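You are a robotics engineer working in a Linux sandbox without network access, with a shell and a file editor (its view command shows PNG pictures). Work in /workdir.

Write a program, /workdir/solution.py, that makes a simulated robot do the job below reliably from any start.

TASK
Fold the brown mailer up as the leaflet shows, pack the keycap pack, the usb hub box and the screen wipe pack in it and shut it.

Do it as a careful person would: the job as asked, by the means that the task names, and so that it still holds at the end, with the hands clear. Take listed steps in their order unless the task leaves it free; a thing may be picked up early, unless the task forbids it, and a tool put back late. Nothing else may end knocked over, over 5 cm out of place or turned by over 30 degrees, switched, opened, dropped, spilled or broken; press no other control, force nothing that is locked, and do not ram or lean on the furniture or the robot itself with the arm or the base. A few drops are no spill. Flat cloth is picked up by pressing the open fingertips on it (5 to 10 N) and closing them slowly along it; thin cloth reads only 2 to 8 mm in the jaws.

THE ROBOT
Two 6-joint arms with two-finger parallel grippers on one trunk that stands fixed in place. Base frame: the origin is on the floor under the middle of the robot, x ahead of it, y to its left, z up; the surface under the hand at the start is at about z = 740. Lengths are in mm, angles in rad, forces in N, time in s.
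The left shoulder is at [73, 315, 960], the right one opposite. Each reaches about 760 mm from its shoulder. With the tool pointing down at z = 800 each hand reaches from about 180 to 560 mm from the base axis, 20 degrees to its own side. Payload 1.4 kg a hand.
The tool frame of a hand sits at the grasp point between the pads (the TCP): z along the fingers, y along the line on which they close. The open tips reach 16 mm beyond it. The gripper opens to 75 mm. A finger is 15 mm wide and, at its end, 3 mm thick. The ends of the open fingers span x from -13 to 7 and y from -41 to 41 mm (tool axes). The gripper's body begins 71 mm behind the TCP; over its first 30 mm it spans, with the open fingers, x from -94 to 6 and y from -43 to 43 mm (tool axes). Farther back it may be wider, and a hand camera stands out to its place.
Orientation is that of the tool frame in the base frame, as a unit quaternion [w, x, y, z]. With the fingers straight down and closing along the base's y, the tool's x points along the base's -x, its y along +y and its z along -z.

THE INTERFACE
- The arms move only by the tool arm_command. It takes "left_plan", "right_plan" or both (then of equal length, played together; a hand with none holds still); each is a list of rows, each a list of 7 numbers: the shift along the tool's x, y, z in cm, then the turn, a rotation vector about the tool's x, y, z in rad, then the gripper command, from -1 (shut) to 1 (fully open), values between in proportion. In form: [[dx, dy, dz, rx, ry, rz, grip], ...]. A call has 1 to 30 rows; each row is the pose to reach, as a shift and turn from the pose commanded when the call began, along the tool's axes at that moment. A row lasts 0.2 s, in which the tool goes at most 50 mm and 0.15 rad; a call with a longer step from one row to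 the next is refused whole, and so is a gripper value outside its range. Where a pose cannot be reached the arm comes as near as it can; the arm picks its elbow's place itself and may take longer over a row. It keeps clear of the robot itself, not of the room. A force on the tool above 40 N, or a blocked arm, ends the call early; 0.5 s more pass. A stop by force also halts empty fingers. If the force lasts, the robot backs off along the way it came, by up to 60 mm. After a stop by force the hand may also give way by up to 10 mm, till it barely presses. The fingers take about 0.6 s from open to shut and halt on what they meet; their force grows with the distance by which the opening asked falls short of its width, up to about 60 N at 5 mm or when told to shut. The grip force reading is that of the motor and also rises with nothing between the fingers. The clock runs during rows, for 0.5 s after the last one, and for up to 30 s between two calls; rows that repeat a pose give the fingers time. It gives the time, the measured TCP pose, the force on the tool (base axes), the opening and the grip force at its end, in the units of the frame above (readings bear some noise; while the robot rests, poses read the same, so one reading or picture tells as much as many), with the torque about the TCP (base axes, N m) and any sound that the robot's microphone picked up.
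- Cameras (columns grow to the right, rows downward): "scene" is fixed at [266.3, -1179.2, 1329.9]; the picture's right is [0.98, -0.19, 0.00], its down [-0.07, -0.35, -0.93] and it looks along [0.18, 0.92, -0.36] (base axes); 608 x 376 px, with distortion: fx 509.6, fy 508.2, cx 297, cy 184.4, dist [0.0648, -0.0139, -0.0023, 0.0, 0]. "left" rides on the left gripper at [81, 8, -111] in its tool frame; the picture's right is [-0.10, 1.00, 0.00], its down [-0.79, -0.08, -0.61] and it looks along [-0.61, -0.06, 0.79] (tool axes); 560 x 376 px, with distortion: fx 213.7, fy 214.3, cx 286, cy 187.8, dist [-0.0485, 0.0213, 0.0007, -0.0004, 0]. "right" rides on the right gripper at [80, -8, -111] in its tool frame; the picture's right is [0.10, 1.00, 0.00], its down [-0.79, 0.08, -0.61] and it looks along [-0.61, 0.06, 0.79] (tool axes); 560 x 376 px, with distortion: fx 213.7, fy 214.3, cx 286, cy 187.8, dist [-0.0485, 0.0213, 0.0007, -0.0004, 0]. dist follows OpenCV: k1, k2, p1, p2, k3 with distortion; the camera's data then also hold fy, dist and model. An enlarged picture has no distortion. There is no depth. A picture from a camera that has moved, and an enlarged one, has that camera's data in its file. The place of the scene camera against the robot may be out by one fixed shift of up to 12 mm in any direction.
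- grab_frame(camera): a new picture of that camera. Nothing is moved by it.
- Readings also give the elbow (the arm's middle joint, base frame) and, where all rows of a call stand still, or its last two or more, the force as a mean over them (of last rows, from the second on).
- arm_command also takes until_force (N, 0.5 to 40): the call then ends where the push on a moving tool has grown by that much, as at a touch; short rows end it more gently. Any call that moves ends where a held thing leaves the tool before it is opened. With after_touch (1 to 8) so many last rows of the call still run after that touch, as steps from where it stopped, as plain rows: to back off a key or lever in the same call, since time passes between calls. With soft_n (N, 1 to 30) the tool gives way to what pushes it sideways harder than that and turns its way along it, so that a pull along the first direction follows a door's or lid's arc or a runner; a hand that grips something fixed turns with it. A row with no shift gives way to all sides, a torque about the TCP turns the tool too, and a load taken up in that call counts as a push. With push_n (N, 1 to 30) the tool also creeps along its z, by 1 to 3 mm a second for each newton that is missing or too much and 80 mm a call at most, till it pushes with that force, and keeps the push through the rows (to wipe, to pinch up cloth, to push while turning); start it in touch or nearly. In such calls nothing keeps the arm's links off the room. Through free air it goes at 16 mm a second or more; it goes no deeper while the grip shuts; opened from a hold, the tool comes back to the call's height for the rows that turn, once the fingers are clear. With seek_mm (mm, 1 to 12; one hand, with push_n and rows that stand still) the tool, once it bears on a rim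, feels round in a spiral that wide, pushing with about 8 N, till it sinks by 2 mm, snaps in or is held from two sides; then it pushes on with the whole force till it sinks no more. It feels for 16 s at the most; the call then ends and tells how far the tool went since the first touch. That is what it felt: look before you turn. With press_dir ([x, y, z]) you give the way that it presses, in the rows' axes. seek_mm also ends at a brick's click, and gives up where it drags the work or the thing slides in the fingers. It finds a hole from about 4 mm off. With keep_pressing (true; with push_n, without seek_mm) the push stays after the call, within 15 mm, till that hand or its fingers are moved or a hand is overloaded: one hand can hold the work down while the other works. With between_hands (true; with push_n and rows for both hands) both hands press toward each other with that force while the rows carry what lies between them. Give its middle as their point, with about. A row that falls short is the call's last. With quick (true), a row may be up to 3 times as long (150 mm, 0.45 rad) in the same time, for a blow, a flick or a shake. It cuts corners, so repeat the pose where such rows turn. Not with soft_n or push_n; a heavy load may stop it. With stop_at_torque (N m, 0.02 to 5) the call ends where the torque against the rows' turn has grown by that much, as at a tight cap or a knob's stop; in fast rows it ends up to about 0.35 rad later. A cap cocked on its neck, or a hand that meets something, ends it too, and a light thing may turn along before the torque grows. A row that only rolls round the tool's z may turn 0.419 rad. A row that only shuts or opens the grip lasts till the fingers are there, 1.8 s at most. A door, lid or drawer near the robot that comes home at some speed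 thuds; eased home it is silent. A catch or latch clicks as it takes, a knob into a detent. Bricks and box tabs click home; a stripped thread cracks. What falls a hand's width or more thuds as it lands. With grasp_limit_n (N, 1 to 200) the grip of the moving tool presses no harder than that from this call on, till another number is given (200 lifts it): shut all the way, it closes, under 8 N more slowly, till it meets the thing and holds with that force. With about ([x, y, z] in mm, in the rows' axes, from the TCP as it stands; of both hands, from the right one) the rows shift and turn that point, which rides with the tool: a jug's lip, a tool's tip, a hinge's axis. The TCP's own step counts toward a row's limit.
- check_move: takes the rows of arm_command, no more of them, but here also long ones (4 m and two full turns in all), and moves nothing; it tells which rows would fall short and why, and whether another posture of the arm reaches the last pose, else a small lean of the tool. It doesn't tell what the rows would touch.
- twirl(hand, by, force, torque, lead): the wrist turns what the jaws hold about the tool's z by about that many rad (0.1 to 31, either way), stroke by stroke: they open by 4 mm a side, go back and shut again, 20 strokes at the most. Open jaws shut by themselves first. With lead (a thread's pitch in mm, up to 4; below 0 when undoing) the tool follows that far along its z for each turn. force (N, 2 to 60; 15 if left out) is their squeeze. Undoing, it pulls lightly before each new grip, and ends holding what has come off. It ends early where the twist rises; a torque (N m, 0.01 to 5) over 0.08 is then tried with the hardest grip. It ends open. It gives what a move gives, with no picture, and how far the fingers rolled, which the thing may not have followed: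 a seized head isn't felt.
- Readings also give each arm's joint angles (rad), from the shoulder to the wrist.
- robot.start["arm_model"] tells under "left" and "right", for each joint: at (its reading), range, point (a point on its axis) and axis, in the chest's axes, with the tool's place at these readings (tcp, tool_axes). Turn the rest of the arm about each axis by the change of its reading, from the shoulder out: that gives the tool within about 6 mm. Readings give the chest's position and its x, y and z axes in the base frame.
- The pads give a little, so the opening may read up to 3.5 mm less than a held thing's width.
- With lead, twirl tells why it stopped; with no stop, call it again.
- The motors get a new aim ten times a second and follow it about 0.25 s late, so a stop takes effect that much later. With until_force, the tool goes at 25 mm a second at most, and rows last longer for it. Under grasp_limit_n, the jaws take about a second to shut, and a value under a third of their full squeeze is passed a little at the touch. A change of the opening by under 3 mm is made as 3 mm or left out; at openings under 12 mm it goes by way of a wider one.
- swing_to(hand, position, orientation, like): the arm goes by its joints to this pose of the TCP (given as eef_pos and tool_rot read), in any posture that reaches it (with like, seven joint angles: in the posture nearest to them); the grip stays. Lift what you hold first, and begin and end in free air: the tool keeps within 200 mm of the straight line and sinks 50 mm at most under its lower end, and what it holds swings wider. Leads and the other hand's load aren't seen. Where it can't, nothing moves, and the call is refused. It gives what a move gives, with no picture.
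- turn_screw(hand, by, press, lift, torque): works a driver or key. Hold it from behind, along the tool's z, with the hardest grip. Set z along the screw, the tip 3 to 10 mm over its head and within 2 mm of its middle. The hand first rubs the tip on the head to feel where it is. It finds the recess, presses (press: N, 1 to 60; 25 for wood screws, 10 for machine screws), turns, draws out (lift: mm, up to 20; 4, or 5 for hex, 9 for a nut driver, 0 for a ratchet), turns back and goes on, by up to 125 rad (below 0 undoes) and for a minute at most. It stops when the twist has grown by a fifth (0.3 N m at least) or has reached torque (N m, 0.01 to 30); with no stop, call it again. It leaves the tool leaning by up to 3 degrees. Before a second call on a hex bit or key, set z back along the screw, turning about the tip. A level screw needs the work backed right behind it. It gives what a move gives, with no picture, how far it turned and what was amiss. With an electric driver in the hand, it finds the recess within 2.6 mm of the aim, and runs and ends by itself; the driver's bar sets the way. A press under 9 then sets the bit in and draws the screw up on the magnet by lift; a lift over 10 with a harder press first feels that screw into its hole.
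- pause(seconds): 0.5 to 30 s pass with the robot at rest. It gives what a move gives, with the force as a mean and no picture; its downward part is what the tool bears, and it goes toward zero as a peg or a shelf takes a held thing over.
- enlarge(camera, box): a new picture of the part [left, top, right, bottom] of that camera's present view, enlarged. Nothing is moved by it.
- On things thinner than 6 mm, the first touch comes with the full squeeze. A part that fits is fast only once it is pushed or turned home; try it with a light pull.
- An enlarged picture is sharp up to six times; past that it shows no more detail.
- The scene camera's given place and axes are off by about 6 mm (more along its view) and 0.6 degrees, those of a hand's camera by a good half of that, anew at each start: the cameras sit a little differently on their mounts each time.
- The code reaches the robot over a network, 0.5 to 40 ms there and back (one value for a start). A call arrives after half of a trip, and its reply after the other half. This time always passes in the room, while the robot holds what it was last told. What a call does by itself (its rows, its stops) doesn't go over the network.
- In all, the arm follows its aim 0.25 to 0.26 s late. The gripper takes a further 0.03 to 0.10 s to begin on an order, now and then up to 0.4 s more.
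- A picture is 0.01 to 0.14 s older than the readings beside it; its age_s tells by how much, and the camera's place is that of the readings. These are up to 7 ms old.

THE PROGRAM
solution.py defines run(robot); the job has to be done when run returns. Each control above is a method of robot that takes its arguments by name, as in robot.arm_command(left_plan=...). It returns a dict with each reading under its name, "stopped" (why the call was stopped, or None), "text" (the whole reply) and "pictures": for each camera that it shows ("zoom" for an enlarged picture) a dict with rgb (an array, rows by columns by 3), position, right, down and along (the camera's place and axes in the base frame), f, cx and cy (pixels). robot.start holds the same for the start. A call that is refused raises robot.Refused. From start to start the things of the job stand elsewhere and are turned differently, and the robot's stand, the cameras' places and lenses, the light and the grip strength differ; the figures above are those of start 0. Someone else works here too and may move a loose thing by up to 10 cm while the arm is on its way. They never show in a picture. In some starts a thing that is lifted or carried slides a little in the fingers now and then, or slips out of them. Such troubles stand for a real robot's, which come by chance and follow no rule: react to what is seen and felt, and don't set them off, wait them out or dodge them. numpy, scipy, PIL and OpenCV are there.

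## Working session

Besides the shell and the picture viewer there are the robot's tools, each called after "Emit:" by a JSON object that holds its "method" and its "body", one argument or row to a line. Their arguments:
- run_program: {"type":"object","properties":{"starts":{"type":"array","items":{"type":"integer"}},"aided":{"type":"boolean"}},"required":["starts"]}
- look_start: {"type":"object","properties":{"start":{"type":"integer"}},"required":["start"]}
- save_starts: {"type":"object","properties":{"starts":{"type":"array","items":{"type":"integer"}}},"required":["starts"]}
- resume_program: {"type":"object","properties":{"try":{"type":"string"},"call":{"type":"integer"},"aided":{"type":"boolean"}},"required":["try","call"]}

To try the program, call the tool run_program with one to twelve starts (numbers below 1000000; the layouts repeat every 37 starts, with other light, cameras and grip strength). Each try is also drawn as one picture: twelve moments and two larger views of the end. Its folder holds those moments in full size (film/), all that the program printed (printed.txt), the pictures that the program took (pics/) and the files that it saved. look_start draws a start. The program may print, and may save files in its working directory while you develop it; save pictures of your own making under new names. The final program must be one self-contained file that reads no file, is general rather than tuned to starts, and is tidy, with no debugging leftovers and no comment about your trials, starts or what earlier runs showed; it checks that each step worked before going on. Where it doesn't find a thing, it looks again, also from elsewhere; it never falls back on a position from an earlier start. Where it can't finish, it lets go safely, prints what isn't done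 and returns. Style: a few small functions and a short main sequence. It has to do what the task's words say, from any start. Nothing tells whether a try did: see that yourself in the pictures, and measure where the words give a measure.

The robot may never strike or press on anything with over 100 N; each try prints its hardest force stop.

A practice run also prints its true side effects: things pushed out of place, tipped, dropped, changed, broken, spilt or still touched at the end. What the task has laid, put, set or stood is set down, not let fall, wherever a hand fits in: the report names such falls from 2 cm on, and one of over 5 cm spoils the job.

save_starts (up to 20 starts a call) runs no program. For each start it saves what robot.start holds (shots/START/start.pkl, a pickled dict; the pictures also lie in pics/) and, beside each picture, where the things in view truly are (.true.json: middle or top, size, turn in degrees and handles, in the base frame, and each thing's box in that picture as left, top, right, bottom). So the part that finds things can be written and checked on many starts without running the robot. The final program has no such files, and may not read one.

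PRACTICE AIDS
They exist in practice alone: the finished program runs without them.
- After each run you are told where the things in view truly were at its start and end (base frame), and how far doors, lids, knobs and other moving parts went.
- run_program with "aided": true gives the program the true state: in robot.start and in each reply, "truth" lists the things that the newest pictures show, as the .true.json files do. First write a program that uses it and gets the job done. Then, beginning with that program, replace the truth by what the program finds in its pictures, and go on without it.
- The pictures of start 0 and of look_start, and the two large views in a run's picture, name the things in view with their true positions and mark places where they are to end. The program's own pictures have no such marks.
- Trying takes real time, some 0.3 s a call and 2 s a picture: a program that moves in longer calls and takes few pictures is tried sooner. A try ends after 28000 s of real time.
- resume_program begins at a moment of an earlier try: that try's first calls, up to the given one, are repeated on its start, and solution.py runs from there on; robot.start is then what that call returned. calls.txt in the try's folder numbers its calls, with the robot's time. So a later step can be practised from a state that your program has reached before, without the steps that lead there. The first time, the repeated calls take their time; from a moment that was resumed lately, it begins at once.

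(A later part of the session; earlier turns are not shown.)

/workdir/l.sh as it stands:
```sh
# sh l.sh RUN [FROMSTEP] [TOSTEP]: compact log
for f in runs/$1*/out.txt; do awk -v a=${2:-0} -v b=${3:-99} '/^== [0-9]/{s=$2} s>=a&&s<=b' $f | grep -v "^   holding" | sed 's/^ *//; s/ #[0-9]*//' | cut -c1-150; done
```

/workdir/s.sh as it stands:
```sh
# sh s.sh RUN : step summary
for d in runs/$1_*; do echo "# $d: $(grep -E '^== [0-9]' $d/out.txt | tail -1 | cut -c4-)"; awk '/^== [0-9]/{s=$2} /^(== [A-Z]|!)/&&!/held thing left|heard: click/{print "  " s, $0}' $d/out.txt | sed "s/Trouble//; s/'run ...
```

Emit:
{"method": "run_program", "body": {
  "starts": [22,13,3,20,25,17],
  "aided": true
}}

```text
start 22: the program ran to its end; ended at 1104 s after 614 calls; force stops 0; side effects: none; picture: runs/080_start22/film.png
truly, at the start (base frame, mm): brown mailer middle [364.0, -45.0, 741.0], turned -126.0 degrees; keycap pack middle [312.0, 177.0, 749.0], turned 174.0 degrees; brown mailer inside top [367.0, -47.0, 743.0], turned -126.0 degrees; usb hub box middle [451.0, 283.0, 749.0], turned -73.0 degrees; screen wipe pack middle [393.0, -349.0, 748.0], turned -38.0 degrees; brown mailer right outer wall middle [290.0, -146.0, 741.0], turned to -0.0 degrees (shut 90.0, open 0.0); brown mailer left front ear middle [362.0, 99.0, 741.0], turned to -0.0 degrees (shut 90.0, open 0.0); brown mailer right wall top middle [269.0, -174.0, 741.0], turned to 0.0 degrees (shut 90.0, open 0.0); brown mailer right front ear middle [226.0, -86.0, 741.0], turned to -0.0 degrees (shut 90.0, open 0.0); brown mailer right back ear middle [366.0, -189.0, 741.0], turned to 0.0 degrees (shut 90.0, open 0.0); brown mailer front wall middle [293.0, 7.0, 741.0], turned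 to 0.0 degrees (shut 90.0, open 0.0); brown mailer right inner wall middle [249.0, -201.0, 741.0], turned to 0.0 degrees (shut 90.0, open 0.0); brown mailer back wall middle [435.0, -97.0, 741.0], turned to -0.0 degrees (shut 90.0, open 0.0); brown mailer left wall top middle [458.0, 84.0, 741.0], turned to 0.0 degrees (shut 90.0, open 0.0); brown mailer left inner wall middle [479.0, 112.0, 741.0], turned to 0.0 degrees (shut 90.0, open 0.0); brown mailer left outer wall middle [438.0, 56.0, 741.0], turned to -0.0 degrees (shut 90.0, open 0.0)
truly, at the end (base frame, mm): brown mailer middle [401.0, -14.0, 741.0], turned -90.0 degrees; brown mailer right wall top middle [401.0, -104.0, 805.0], turned to 89.6 degrees (shut 90.0, open 0.0); brown mailer left wall top middle [401.0, 76.0, 805.0], turned to 90.1 degrees (shut 90.0, open 0.0); brown mailer right outer wall middle [401.0, -107.0, 773.0], turned to 89.6 degrees (shut 90.0, open 0.0); brown mailer left outer wall middle [401.0, 80.0, 773.0], turned to 89.6 degrees (shut 90.0, open 0.0); brown mailer right inner wall middle [401.0, -100.0, 774.0], turned to 89.7 degrees (shut 90.0, open 0.0); brown mailer left inner wall middle [401.0, 72.0, 774.0], turned to 89.2 degrees (shut 90.0, open 0.0); brown mailer lid middle [402.0, -14.0, 802.0], turned to 91.5 degrees (shut 90.0, open 0.0); brown mailer front wall middle [344.0, -14.0, 773.0], turned to 89.4 degrees (shut 90.0, open 0.0); leaflet middle [751.0, -330.0, 873.0], turned -105.0 degrees
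truly, parts that move: brown mailer right outer wall turns from 90 (shut) to 0 (open) degrees: -0 at the start, -0.1 to 90.4 on the way, 89.6 at the end; brown mailer left front ear turns from 90 (shut) to 0 (open) degrees: -0 at the start, -12.3 to 145.2 on the way, 89.5 at the end; brown mailer right wall top turns from 90 (shut) to 0 (open) degrees: 0 at the start, -0.2 to 97.2 on the way, 89.6 at the end; brown mailer right front ear turns from 90 (shut) to 0 (open) degrees: -0 at the start, -12.3 to 145 on the way, 89.5 at the end; brown mailer right back ear turns from 90 (shut) to 0 (open) degrees: 0 at the start, -14.4 to 147.1 on the way, 89.5 at the end; brown mailer front wall turns from 90 (shut) to 0 (open) degrees: 0 at the start, 0 to 140.8 on the way, 89.4 at the end; brown mailer right inner wall turns from 90 (shut) to 0 (open) degrees: 0 at the start, 0 to 102.2 on the way, 89.7 at the end; brown mailer back wall turns from 90 (shut) to 0 (open) degrees: -0 at the start, -0 to 90.9 on the way, 90.9 at the end

start 13: the program ran to its end; ended at 1292 s after 668 calls; force stops 0; side effects: none; picture: runs/080_start13/film.png
truly, at the start (base frame, mm): brown mailer middle [252.0, 142.0, 741.0], turned -108.0 degrees; keycap pack middle [276.0, 456.0, 749.0], turned 101.0 degrees; brown mailer inside top [256.0, 141.0, 743.0], turned -108.0 degrees; usb hub box middle [453.0, 468.0, 749.0], turned 100.0 degrees; screen wipe pack middle [282.0, -236.0, 748.0], turned -68.0 degrees; brown mailer right back ear middle [298.0, 6.0, 741.0], turned to 0.0 degrees (shut 90.0, open 0.0); brown mailer right outer wall middle [212.0, 24.0, 741.0], turned to -0.0 degrees (shut 90.0, open 0.0); brown mailer right wall top middle [201.0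, -10.0, 741.0], turned to 0.0 degrees (shut 90.0, open 0.0); brown mailer back wall middle [336.0, 114.0, 741.0], turned to -0.0 degrees (shut 90.0, open 0.0); brown mailer right inner wall middle [191.0, -42.0, 741.0], turned to 0.0 degrees (shut 90.0, open 0.0); brown mailer right lid wing middle [384.0, -13.0, 741.0], turned to 0.0 degrees (shut 90.0, open 0.0); brown mailer right front ear middle [133.0, 60.0, 741.0], turned to -0.0 degrees (shut 90.0, open 0.0); brown mailer lid middle [417.0, 87.0, 741.0], turned to -0.0 degrees (shut 90.0, open 0.0); brown mailer front wall middle [169.0, 170.0, 741.0], turned to 0.0 degrees (shut 90.0, open 0.0); brown mailer left inner wall middle [313.0, 326.0, 741.0], turned to 0.0 degrees (shut 90.0, open 0.0); brown mailer left wall top middle [302.0, 294.0, 741.0], turned to 0.0 degrees (shut 90.0, open 0.0)
truly, at the end (base frame, mm): brown mailer middle [408.0, -6.0, 741.0], turned -94.0 degrees; keycap pack middle [413.0, 47.0, 752.0], turned 0.0 degrees; usb hub box middle [412.0, -6.0, 752.0], turned -1.0 degrees; brown mailer right wall top middle [402.0, -96.0, 805.0], turned to 80.3 degrees (shut 90.0, open 0.0); brown mailer left wall top middle [414.0, 84.0, 805.0], turned to 90.3 degrees (shut 90.0, open 0.0); brown mailer right outer wall middle [401.0, -99.0, 773.0], turned to 89.6 degrees (shut 90.0, open 0.0); brown mailer left outer wall middle [414.0, 88.0, 773.0], turned to 89.6 degrees (shut 90.0, open 0.0); brown mailer left front ear middle [382.0, 86.0, 772.0], turned to 89.5 degrees (shut 90.0, open 0.0); brown mailer right inner wall middle [402.0, -92.0, 775.0], turned to 98.9 degrees (shut 90.0, open 0.0); brown mailer right lid wing middle [403.0, -88.0, 779.0], turned to 89.1 degrees (shut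 90.0, open 0.0); brown mailer left lid wing middle [414.0, 76.0, 779.0], turned to 90.8 degrees (shut 90.0, open 0.0); brown mailer left inner wall middle [414.0, 80.0, 773.0], turned to 89.1 degrees (shut 90.0, open 0.0); brown mailer right back ear middle [432.0, -98.0, 771.0], turned to 89.5 degrees (shut 90.0, open 0.0); brown mailer lid middle [408.0, -6.0, 802.0], turned to 91.5 degrees (shut 90.0, open 0.0); brown mailer front wall middle [351.0, -2.0, 773.0], turned to 89.4 degrees (shut 90.0, open 0.0); brown mailer tuck flap middle [354.0, -2.0, 772.0], turned to 88.1 degrees (shut 90.0, open 0.0)
truly, parts that move: brown mailer right back ear turns from 90 (shut) to 0 (open) degrees: 0 at the start, -27.8 to 149.9 on the way, 89.5 at the end; brown mailer right outer wall turns from 90 (shut) to 0 (open) degrees: -0 at the start, -0 to 90.4 on the way, 89.6 at the end; brown mailer right wall top turns from 90 (shut) to 0 (open) degrees: 0 at the start, -0.2 to 80.6 on the way, 80.3 at the end; brown mailer back wall turns from 90 (shut) to 0 (open) degrees: -0 at the start, -0 to 91.6 on the way, 91.2 at the end; brown mailer right inner wall turns from 90 (shut) to 0 (open) degrees: 0 at the start, 0 to 111.4 on the way, 98.9 at the end; brown mailer right lid wing turns from 90 (shut) to 0 (open) degrees: 0 at the start, -1.1 to 163 on the way, 89.1 at the end; brown mailer right front ear turns from 90 (shut) to 0 (open) degrees: -0 at the start, -14.2 to 138.1 on the way, 89.5 at the end; brown mailer lid turns from 90 (shut) to 0 (open) degrees: -0 at the start, -25.7 to 91.5 on the way, 91.5 at the end

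start 3: the program ran to its end; ended at 944 s after 444 calls; force stops 0; side effects: none; picture: runs/080_start3/film.png
truly, at the start (base frame, mm): brown mailer middle [285.0, -14.0, 741.0], turned -98.0 degrees; keycap pack middle [581.0, 126.0, 749.0], turned 141.0 degrees; brown mailer inside top [289.0, -15.0, 743.0], turned -98.0 degrees; usb hub box middle [545.0, 299.0, 749.0], turned -90.0 degrees; screen wipe pack middle [439.0, -396.0, 748.0], turned -138.0 degrees; brown mailer left inner wall middle [311.0, 178.0, 741.0], turned to 0.0 degrees (shut 90.0, open 0.0); brown mailer left wall top middle [306.0, 144.0, 741.0], turned to 0.0 degrees (shut 90.0, open 0.0); brown mailer left outer wall middle [302.0, 109.0, 741.0], turned to -0.0 degrees (shut 90.0, open 0.0); brown mailer left back ear middle [386.0, 88.0, 741.0], turned to 0.0 degrees (shut 90.0, open 0.0); brown mailer right outer wall middle [268.0, -138.0, 741.0], turned to -0.0 degrees (shut 90.0, open 0.0); brown mailer right wall top middle [264.0, -173.0, 741.0], turned to 0.0 degrees (shut 90.0, open 0.0); brown mailer right inner wall middle [259.0, -207.0, 741.0], turned to 0.0 degrees (shut 90.0, open 0.0); brown mailer right back ear middle [355.0, -140.0, 741.0], turned to 0.0 degrees (shut 90.0, open 0.0); brown mailer left front ear middle [214.0, 111.0, 741.0], turned to -0.0 degrees (shut 90.0, open 0.0); brown mailer left lid wing middle [472.0, 66.0, 741.0], turned to 0.0 degrees (shut 90.0, open 0.0); brown mailer right front ear middle [184.0, -117.0, 741.0], turned to -0.0 degrees (shut 90.0, open 0.0)
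truly, at the end (base frame, mm): brown mailer middle [400.0, -7.0, 741.0], turned -95.0 degrees; keycap pack middle [421.0, 357.0, 749.0], turned 179.0 degrees; brown mailer inside top [404.0, -8.0, 743.0], turned -95.0 degrees; usb hub box middle [545.0, 299.0, 749.0], turned -90.0 degrees; screen wipe pack middle [439.0, -396.0, 748.0], turned -138.0 degrees; brown mailer left lid wing middle [462.0, 93.0, 860.0], turned to -1.2 degrees (shut 90.0, open 0.0); brown mailer tuck flap middle [445.0, -11.0, 941.0], turned to -0.0 degrees (shut 90.0, open 0.0); brown mailer right wall top middle [392.0, -97.0, 805.0], turned to 89.8 degrees (shut 90.0, open 0.0); brown mailer right lid wing middle [444.0, -117.0, 860.0], turned to 0.8 degrees (shut 90.0, open 0.0); brown mailer lid middle [453.0, -12.0, 859.0], turned to 7.4 degrees (shut 90.0, open 0.0); brown mailer left inner wall middle [413.0, 153.0, 781.0], turned to 3.8 degrees (shut 90.0, open 0.0); brown mailer left front ear middle [367.0, 107.0, 771.0], turned to 32.5 degrees (shut 90.0, open 0.0); brown mailer right inner wall middle [392.0, -93.0, 774.0], turned to 89.5 degrees (shut 90.0, open 0.0); brown mailer front wall middle [344.0, -2.0, 773.0], turned to 91.2 degrees (shut 90.0, open 0.0); brown mailer right outer wall middle [392.0, -100.0, 773.0], turned to 89.6 degrees (shut 90.0, open 0.0); brown mailer left back ear middle [442.0, 88.0, 772.0], turned to 71.0 degrees (shut 90.0, open 0.0)
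truly, parts that move: brown mailer left inner wall turns from 90 (shut) to 0 (open) degrees: 0 at the start, -31.1 to 60 on the way, 3.8 at the end; brown mailer left wall top turns from 90 (shut) to 0 (open) degrees: 0 at the start, 0 to 147.1 on the way, 118.8 at the end; brown mailer left outer wall turns from 90 (shut) to 0 (open) degrees: -0 at the start, -0 to 78.3 on the way, 2.3 at the end; brown mailer left back ear turns from 90 (shut) to 0 (open) degrees: 0 at the start, -18.3 to 147.6 on the way, 71 at the end; brown mailer right outer wall turns from 90 (shut) to 0 (open) degrees: -0 at the start, -0 to 90 on the way, 89.6 at the end; brown mailer right wall top turns from 90 (shut) to 0 (open) degrees: 0 at the start, -0.3 to 98.8 on the way, 89.8 at the end; brown mailer right inner wall turns from 90 (shut) to 0 (open) degrees: 0 at the start, 0 to 109 on the way, 89.5 at the end; brown mailer right back ear turns from 90 (shut) to 0 (open) degrees: 0 at the start, -18.3 to 146.2 on the way, 89.5 at the end

start 20: the program ran to its end; ended at 1139 s after 643 calls; force stops 0; side effects: none; picture: runs/080_start20/film.png
truly, at the start (base frame, mm): brown mailer middle [407.0, 30.0, 741.0], turned -112.0 degrees; keycap pack middle [674.0, 283.0, 749.0], turned 84.0 degrees; brown mailer inside top [411.0, 28.0, 743.0], turned -112.0 degrees; usb hub box middle [539.0, 389.0, 749.0], turned 108.0 degrees; screen wipe pack middle [472.0, -356.0, 748.0], turned 135.0 degrees; brown mailer right front ear middle [284.0, -45.0, 741.0], turned to -0.0 degrees (shut 90.0, open 0.0); brown mailer right outer wall middle [361.0, -86.0, 741.0], turned to -0.0 degrees (shut 90.0, open 0.0); brown mailer right wall top middle [348.0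, -119.0, 741.0], turned to 0.0 degrees (shut 90.0, open 0.0); brown mailer right inner wall middle [335.0, -151.0, 741.0], turned to 0.0 degrees (shut 90.0, open 0.0); brown mailer front wall middle [326.0, 62.0, 741.0], turned to 0.0 degrees (shut 90.0, open 0.0); brown mailer left front ear middle [369.0, 168.0, 741.0], turned to -0.0 degrees (shut 90.0, open 0.0); brown mailer right back ear middle [445.0, -109.0, 741.0], turned to 0.0 degrees (shut 90.0, open 0.0); brown mailer left outer wall middle [454.0, 146.0, 741.0], turned to -0.0 degrees (shut 90.0, open 0.0); brown mailer back wall middle [489.0, -3.0, 741.0], turned to -0.0 degrees (shut 90.0, open 0.0); brown mailer left wall top middle [467.0, 178.0, 741.0], turned to 0.0 degrees (shut 90.0, open 0.0); brown mailer left inner wall middle [479.0, 210.0, 741.0], turned to 0.0 degrees (shut 90.0, open 0.0)
truly, at the end (base frame, mm): brown mailer middle [387.0, 88.0, 741.0], turned -104.0 degrees; keycap pack middle [405.0, 147.0, 752.0], turned 166.0 degrees; brown mailer inside top [391.0, 87.0, 743.0], turned -104.0 degrees; usb hub box middle [393.0, 106.0, 752.0], turned 167.0 degrees; screen wipe pack middle [385.0, 60.0, 751.0], turned 168.0 degrees; brown mailer tuck flap middle [368.0, 93.0, 919.0], turned to -12.8 degrees (shut 90.0, open 0.0); brown mailer left lid wing middle [412.0, 167.0, 835.0], turned to 89.6 degrees (shut 90.0, open 0.0); brown mailer lid middle [410.0, 82.0, 849.0], turned to 36.2 degrees (shut 90.0, open 0.0); brown mailer left wall top middle [409.0, 176.0, 804.0], turned to 90.8 degrees (shut 90.0, open 0.0); brown mailer front wall middle [332.0, 102.0, 773.0], turned to 90.5 degrees (shut 90.0, open 0.0); brown mailer left inner wall middle [408.0, 172.0, 773.0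], turned to 88.6 degrees (shut 90.0, open 0.0); brown mailer right lid wing middle [373.0, 10.0, 836.0], turned to 95.6 degrees (shut 90.0, open 0.0); brown mailer left outer wall middle [410.0, 179.0, 773.0], turned to 89.6 degrees (shut 90.0, open 0.0); brown mailer right wall top middle [365.0, 1.0, 805.0], turned to 89.3 degrees (shut 90.0, open 0.0); brown mailer back wall middle [442.0, 75.0, 773.0], turned to 89.9 degrees (shut 90.0, open 0.0); brown mailer right inner wall middle [366.0, 5.0, 774.0], turned to 90.1 degrees (shut 90.0, open 0.0)
truly, parts that move: brown mailer right front ear turns from 90 (shut) to 0 (open) degrees: -0 at the start, -14 to 139.9 on the way, 89.5 at the end; brown mailer right outer wall turns from 90 (shut) to 0 (open) degrees: -0 at the start, -0.1 to 90.4 on the way, 89.6 at the end; brown mailer right wall top turns from 90 (shut) to 0 (open) degrees: 0 at the start, -0.3 to 98.7 on the way, 89.3 at the end; brown mailer right inner wall turns from 90 (shut) to 0 (open) degrees: 0 at the start, 0 to 109.8 on the way, 90.1 at the end; brown mailer front wall turns from 90 (shut) to 0 (open) degrees: 0 at the start, 0 to 141.6 on the way, 90.5 at the end; brown mailer left front ear turns from 90 (shut) to 0 (open) degrees: -0 at the start, -14 to 140.6 on the way, 89.5 at the end; brown mailer right back ear turns from 90 (shut) to 0 (open) degrees: 0 at the start, -18.5 to 147.5 on the way, 89.5 at the end; brown mailer left outer wall turns from 90 (shut) to 0 (open) degrees: -0 at the start, -0 to 90.4 on the way, 89.6 at the end

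start 25: the program ran to its end; ended at 1131 s after 626 calls; force stops 0; side effects: none; picture: runs/080_start25/film.png
truly, at the start (base frame, mm): brown mailer middle [339.0, -49.0, 741.0], turned -118.0 degrees; keycap pack middle [276.0, 275.0, 749.0], turned 6.0 degrees; brown mailer inside top [343.0, -51.0, 743.0], turned -118.0 degrees; usb hub box middle [533.0, 168.0, 749.0], turned -134.0 degrees; screen wipe pack middle [351.0, -462.0, 748.0], turned 9.0 degrees; brown mailer right back ear middle [361.0, -191.0, 741.0], turned to 0.0 degrees (shut 90.0, open 0.0); brown mailer right outer wall middle [280.0, -159.0, 741.0], turned to -0.0 degrees (shut 90.0, open 0.0); brown mailer right wall top middle [264.0, -190.0, 741.0], turned to 0.0 degrees (shut 90.0, open 0.0); brown mailer right inner wall middle [248.0, -220.0, 741.0], turned to 0.0 degrees (shut 90.0, open 0.0); brown mailer right lid wing middle [444.0, -224.0, 741.0], turned to 0.0 degrees (shut 90.0, open 0.0); brown mailer back wall middle [417.0, -91.0, 741.0], turned to -0.0 degrees (shut 90.0, open 0.0); brown mailer lid middle [493.0, -131.0, 741.0], turned to -0.0 degrees (shut 90.0, open 0.0); brown mailer right front ear middle [209.0, -110.0, 741.0], turned to -0.0 degrees (shut 90.0, open 0.0); brown mailer left front ear middle [317.0, 93.0, 741.0], turned to -0.0 degrees (shut 90.0, open 0.0); brown mailer front wall middle [262.0, -8.0, 741.0], turned to 0.0 degrees (shut 90.0, open 0.0); brown mailer left outer wall middle [398.0, 61.0, 741.0], turned to -0.0 degrees (shut 90.0, open 0.0)
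truly, at the end (base frame, mm): brown mailer middle [382.0, 8.0, 741.0], turned -89.0 degrees; keycap pack middle [384.0, 60.0, 752.0], turned 1.0 degrees; brown mailer inside top [386.0, 8.0, 743.0], turned -89.0 degrees; usb hub box middle [380.0, 5.0, 752.0], turned -177.0 degrees; brown mailer right wall top middle [384.0, -83.0, 805.0], turned to 89.5 degrees (shut 90.0, open 0.0); brown mailer left wall top middle [381.0, 98.0, 804.0], turned to 90.5 degrees (shut 90.0, open 0.0); brown mailer left outer wall middle [381.0, 101.0, 773.0], turned to 89.6 degrees (shut 90.0, open 0.0); brown mailer right outer wall middle [384.0, -86.0, 773.0], turned to 89.6 degrees (shut 90.0, open 0.0); brown mailer left front ear middle [349.0, 97.0, 772.0], turned to 89.5 degrees (shut 90.0, open 0.0); brown mailer right front ear middle [352.0, -83.0, 772.0], turned to 89.5 degrees (shut 90.0, open 0.0); brown mailer left inner wall middle [381.0, 94.0, 773.0], turned to 88.8 degrees (shut 90.0, open 0.0); brown mailer right inner wall middle [384.0, -79.0, 774.0], turned to 89.9 degrees (shut 90.0, open 0.0); brown mailer left lid wing middle [382.0, 88.0, 779.0], turned to 93.3 degrees (shut 90.0, open 0.0); brown mailer right lid wing middle [385.0, -73.0, 779.0], turned to 93.5 degrees (shut 90.0, open 0.0); brown mailer right back ear middle [415.0, -82.0, 771.0], turned to 89.5 degrees (shut 90.0, open 0.0); brown mailer left back ear middle [412.0, 98.0, 771.0], turned to 89.5 degrees (shut 90.0, open 0.0)
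truly, parts that move: brown mailer right back ear turns from 90 (shut) to 0 (open) degrees: 0 at the start, -16.2 to 148.3 on the way, 89.5 at the end; brown mailer right outer wall turns from 90 (shut) to 0 (open) degrees: -0 at the start, -0.1 to 90.4 on the way, 89.6 at the end; brown mailer right wall top turns from 90 (shut) to 0 (open) degrees: 0 at the start, -0.3 to 98 on the way, 89.5 at the end; brown mailer right inner wall turns from 90 (shut) to 0 (open) degrees: 0 at the start, 0 to 110.9 on the way, 89.9 at the end; brown mailer right lid wing turns from 90 (shut) to 0 (open) degrees: 0 at the start, 0 to 167.6 on the way, 93.5 at the end; brown mailer back wall turns from 90 (shut) to 0 (open) degrees: -0 at the start, -0 to 91.2 on the way, 91.2 at the end; brown mailer lid turns from 90 (shut) to 0 (open) degrees: -0 at the start, -31.9 to 91.5 on the way, 91.5 at the end; brown mailer right front ear turns from 90 (shut) to 0 (open) degrees: -0 at the start, -11.6 to 143 on the way, 89.5 at the end

start 17: the program ran to its end; ended at 1090 s after 597 calls; force stops 0; side effects: none; picture: runs/080_start17/film.png
truly, at the start (base frame, mm): brown mailer middle [300.0, -132.0, 741.0], turned -70.0 degrees; keycap pack middle [249.0, 213.0, 749.0], turned 20.0 degrees; brown mailer inside top [304.0, -131.0, 743.0], turned -70.0 degrees; usb hub box middle [436.0, 147.0, 749.0], turned 71.0 degrees; screen wipe pack middle [332.0, -454.0, 748.0], turned 136.0 degrees; brown mailer right wall top middle [354.0, -283.0, 741.0], turned to 0.0 degrees (shut 90.0, open 0.0); brown mailer right inner wall middle [366.0, -315.0, 741.0], turned to 0.0 degrees (shut 90.0, open 0.0); brown mailer left wall top middle [245.0, 18.0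, 741.0], turned to 0.0 degrees (shut 90.0, open 0.0); brown mailer left outer wall middle [257.0, -15.0, 741.0], turned to -0.0 degrees (shut 90.0, open 0.0); brown mailer left inner wall middle [234.0, 50.0, 741.0], turned to 0.0 degrees (shut 90.0, open 0.0); brown mailer right outer wall middle [342.0, -250.0, 741.0], turned to -0.0 degrees (shut 90.0, open 0.0); brown mailer left back ear middle [342.0, 5.0, 741.0], turned to 0.0 degrees (shut 90.0, open 0.0); brown mailer right back ear middle [420.0, -211.0, 741.0], turned to 0.0 degrees (shut 90.0, open 0.0); brown mailer right front ear middle [257.0, -270.0, 741.0], turned to -0.0 degrees (shut 90.0, open 0.0); brown mailer left front ear middle [179.0, -54.0, 741.0], turned to -0.0 degrees (shut 90.0, open 0.0); brown mailer left lid wing middle [428.0, 26.0, 741.0], turned to 0.0 degrees (shut 90.0, open 0.0)
truly, at the end (base frame, mm): brown mailer middle [393.0, -5.0, 741.0], turned -89.0 degrees; brown mailer right wall top middle [395.0, -95.0, 805.0], turned to 89.9 degrees (shut 90.0, open 0.0); brown mailer left wall top middle [391.0, 86.0, 805.0], turned to 89.8 degrees (shut 90.0, open 0.0); brown mailer right outer wall middle [395.0, -98.0, 773.0], turned to 89.6 degrees (shut 90.0, open 0.0); brown mailer left outer wall middle [391.0, 89.0, 773.0], turned to 89.6 degrees (shut 90.0, open 0.0); brown mailer right inner wall middle [395.0, -91.0, 774.0], turned to 89.5 degrees (shut 90.0, open 0.0); brown mailer left inner wall middle [391.0, 82.0, 774.0], turned to 89.5 degrees (shut 90.0, open 0.0); brown mailer lid middle [394.0, -5.0, 802.0], turned to 91.5 degrees (shut 90.0, open 0.0); brown mailer front wall middle [337.0, -6.0, 773.0], turned to 89.5 degrees (shut 90.0, open 0.0);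 leaflet middle [598.0, -434.0, 873.0], turned -103.0 degrees
truly, parts that move: brown mailer right wall top turns from 90 (shut) to 0 (open) degrees: 0 at the start, -0.3 to 98.5 on the way, 89.9 at the end; brown mailer right inner wall turns from 90 (shut) to 0 (open) degrees: 0 at the start, 0 to 109.5 on the way, 89.5 at the end; brown mailer left wall top turns from 90 (shut) to 0 (open) degrees: 0 at the start, 0 to 99 on the way, 89.8 at the end; brown mailer left outer wall turns from 90 (shut) to 0 (open) degrees: -0 at the start, -0 to 90.4 on the way, 89.6 at the end; brown mailer left inner wall turns from 90 (shut) to 0 (open) degrees: 0 at the start, 0 to 108.4 on the way, 89.5 at the end; brown mailer right outer wall turns from 90 (shut) to 0 (open) degrees: -0 at the start, -0 to 90.4 on the way, 89.6 at the end; brown mailer left back ear turns from 90 (shut) to 0 (open) degrees: 0 at the start, -18.9 to 149.7 on the way, 89.5 at the end; brown mailer right back ear turns from 90 (shut) to 0 (open) degrees: 0 at the start, -18.9 to 148.4 on the way, 89.5 at the end
```

```bash
cd /workdir; sh s.sh 080
```

```text
# runs/080_start13: 17 shut the lid call 635 t=1233
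 1   7 ! 220 the right forearm leant on something, up to 4 N
 1   7 ! 221 the right forearm leant on something, up to 4 N
 1   9 RETRY (the tabs did not click) [fold_side:1184, latch_side:1163]
 1   17 END call 668 t=1292
# runs/080_start17: 17 shut the lid call 564 t=1032
 1   17 END call 597 t=1090
# runs/080_start20: 17 shut the lid call 573 t=1043
 1   13 RETRY (the mailer does not look as expected) [fold_wing:1226, overfold:923, look:656, look:735, fit_mailer:560]
 1   17 RETRY (the mailer does not look as expected) [shut:1280, look:735, fit_mailer:560]
 3   17 RETRY (the mailer does not look as expected) [look:735, fit_mailer:560]
 1   17 FAIL (the mailer does not look as expected) [look:735, fit_mailer:560]
# runs/080_start22: 17 shut the lid call 581 t=1045
 1   17 END call 614 t=1104
# runs/080_start25: 17 shut the lid call 593 t=1072
 1   5 ! 155 right hand out of reach, : row 2 (row 2: the arm would meet the robots body; short by 23.0 mm and 0.07 rad)
 1   5 RETRY (a move fell short) [stand_front:1052, __enter__:141, holding:692]
 1   5 ! 157 right hand out of reach, : row 1 (row 1: the arm would meet the robots body; short by 114.0 mm and 0.367 rad)
 1   17 END call 626 t=1131
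# runs/080_start3: 10 roll the side walls in call 310 t=616
 4   10 RETRY (the tabs did not click) [fold_side:1184, latch_side:1163]
 1   10 FAIL (the tabs did not click) [fold_side:1184, latch_side:1163]
```

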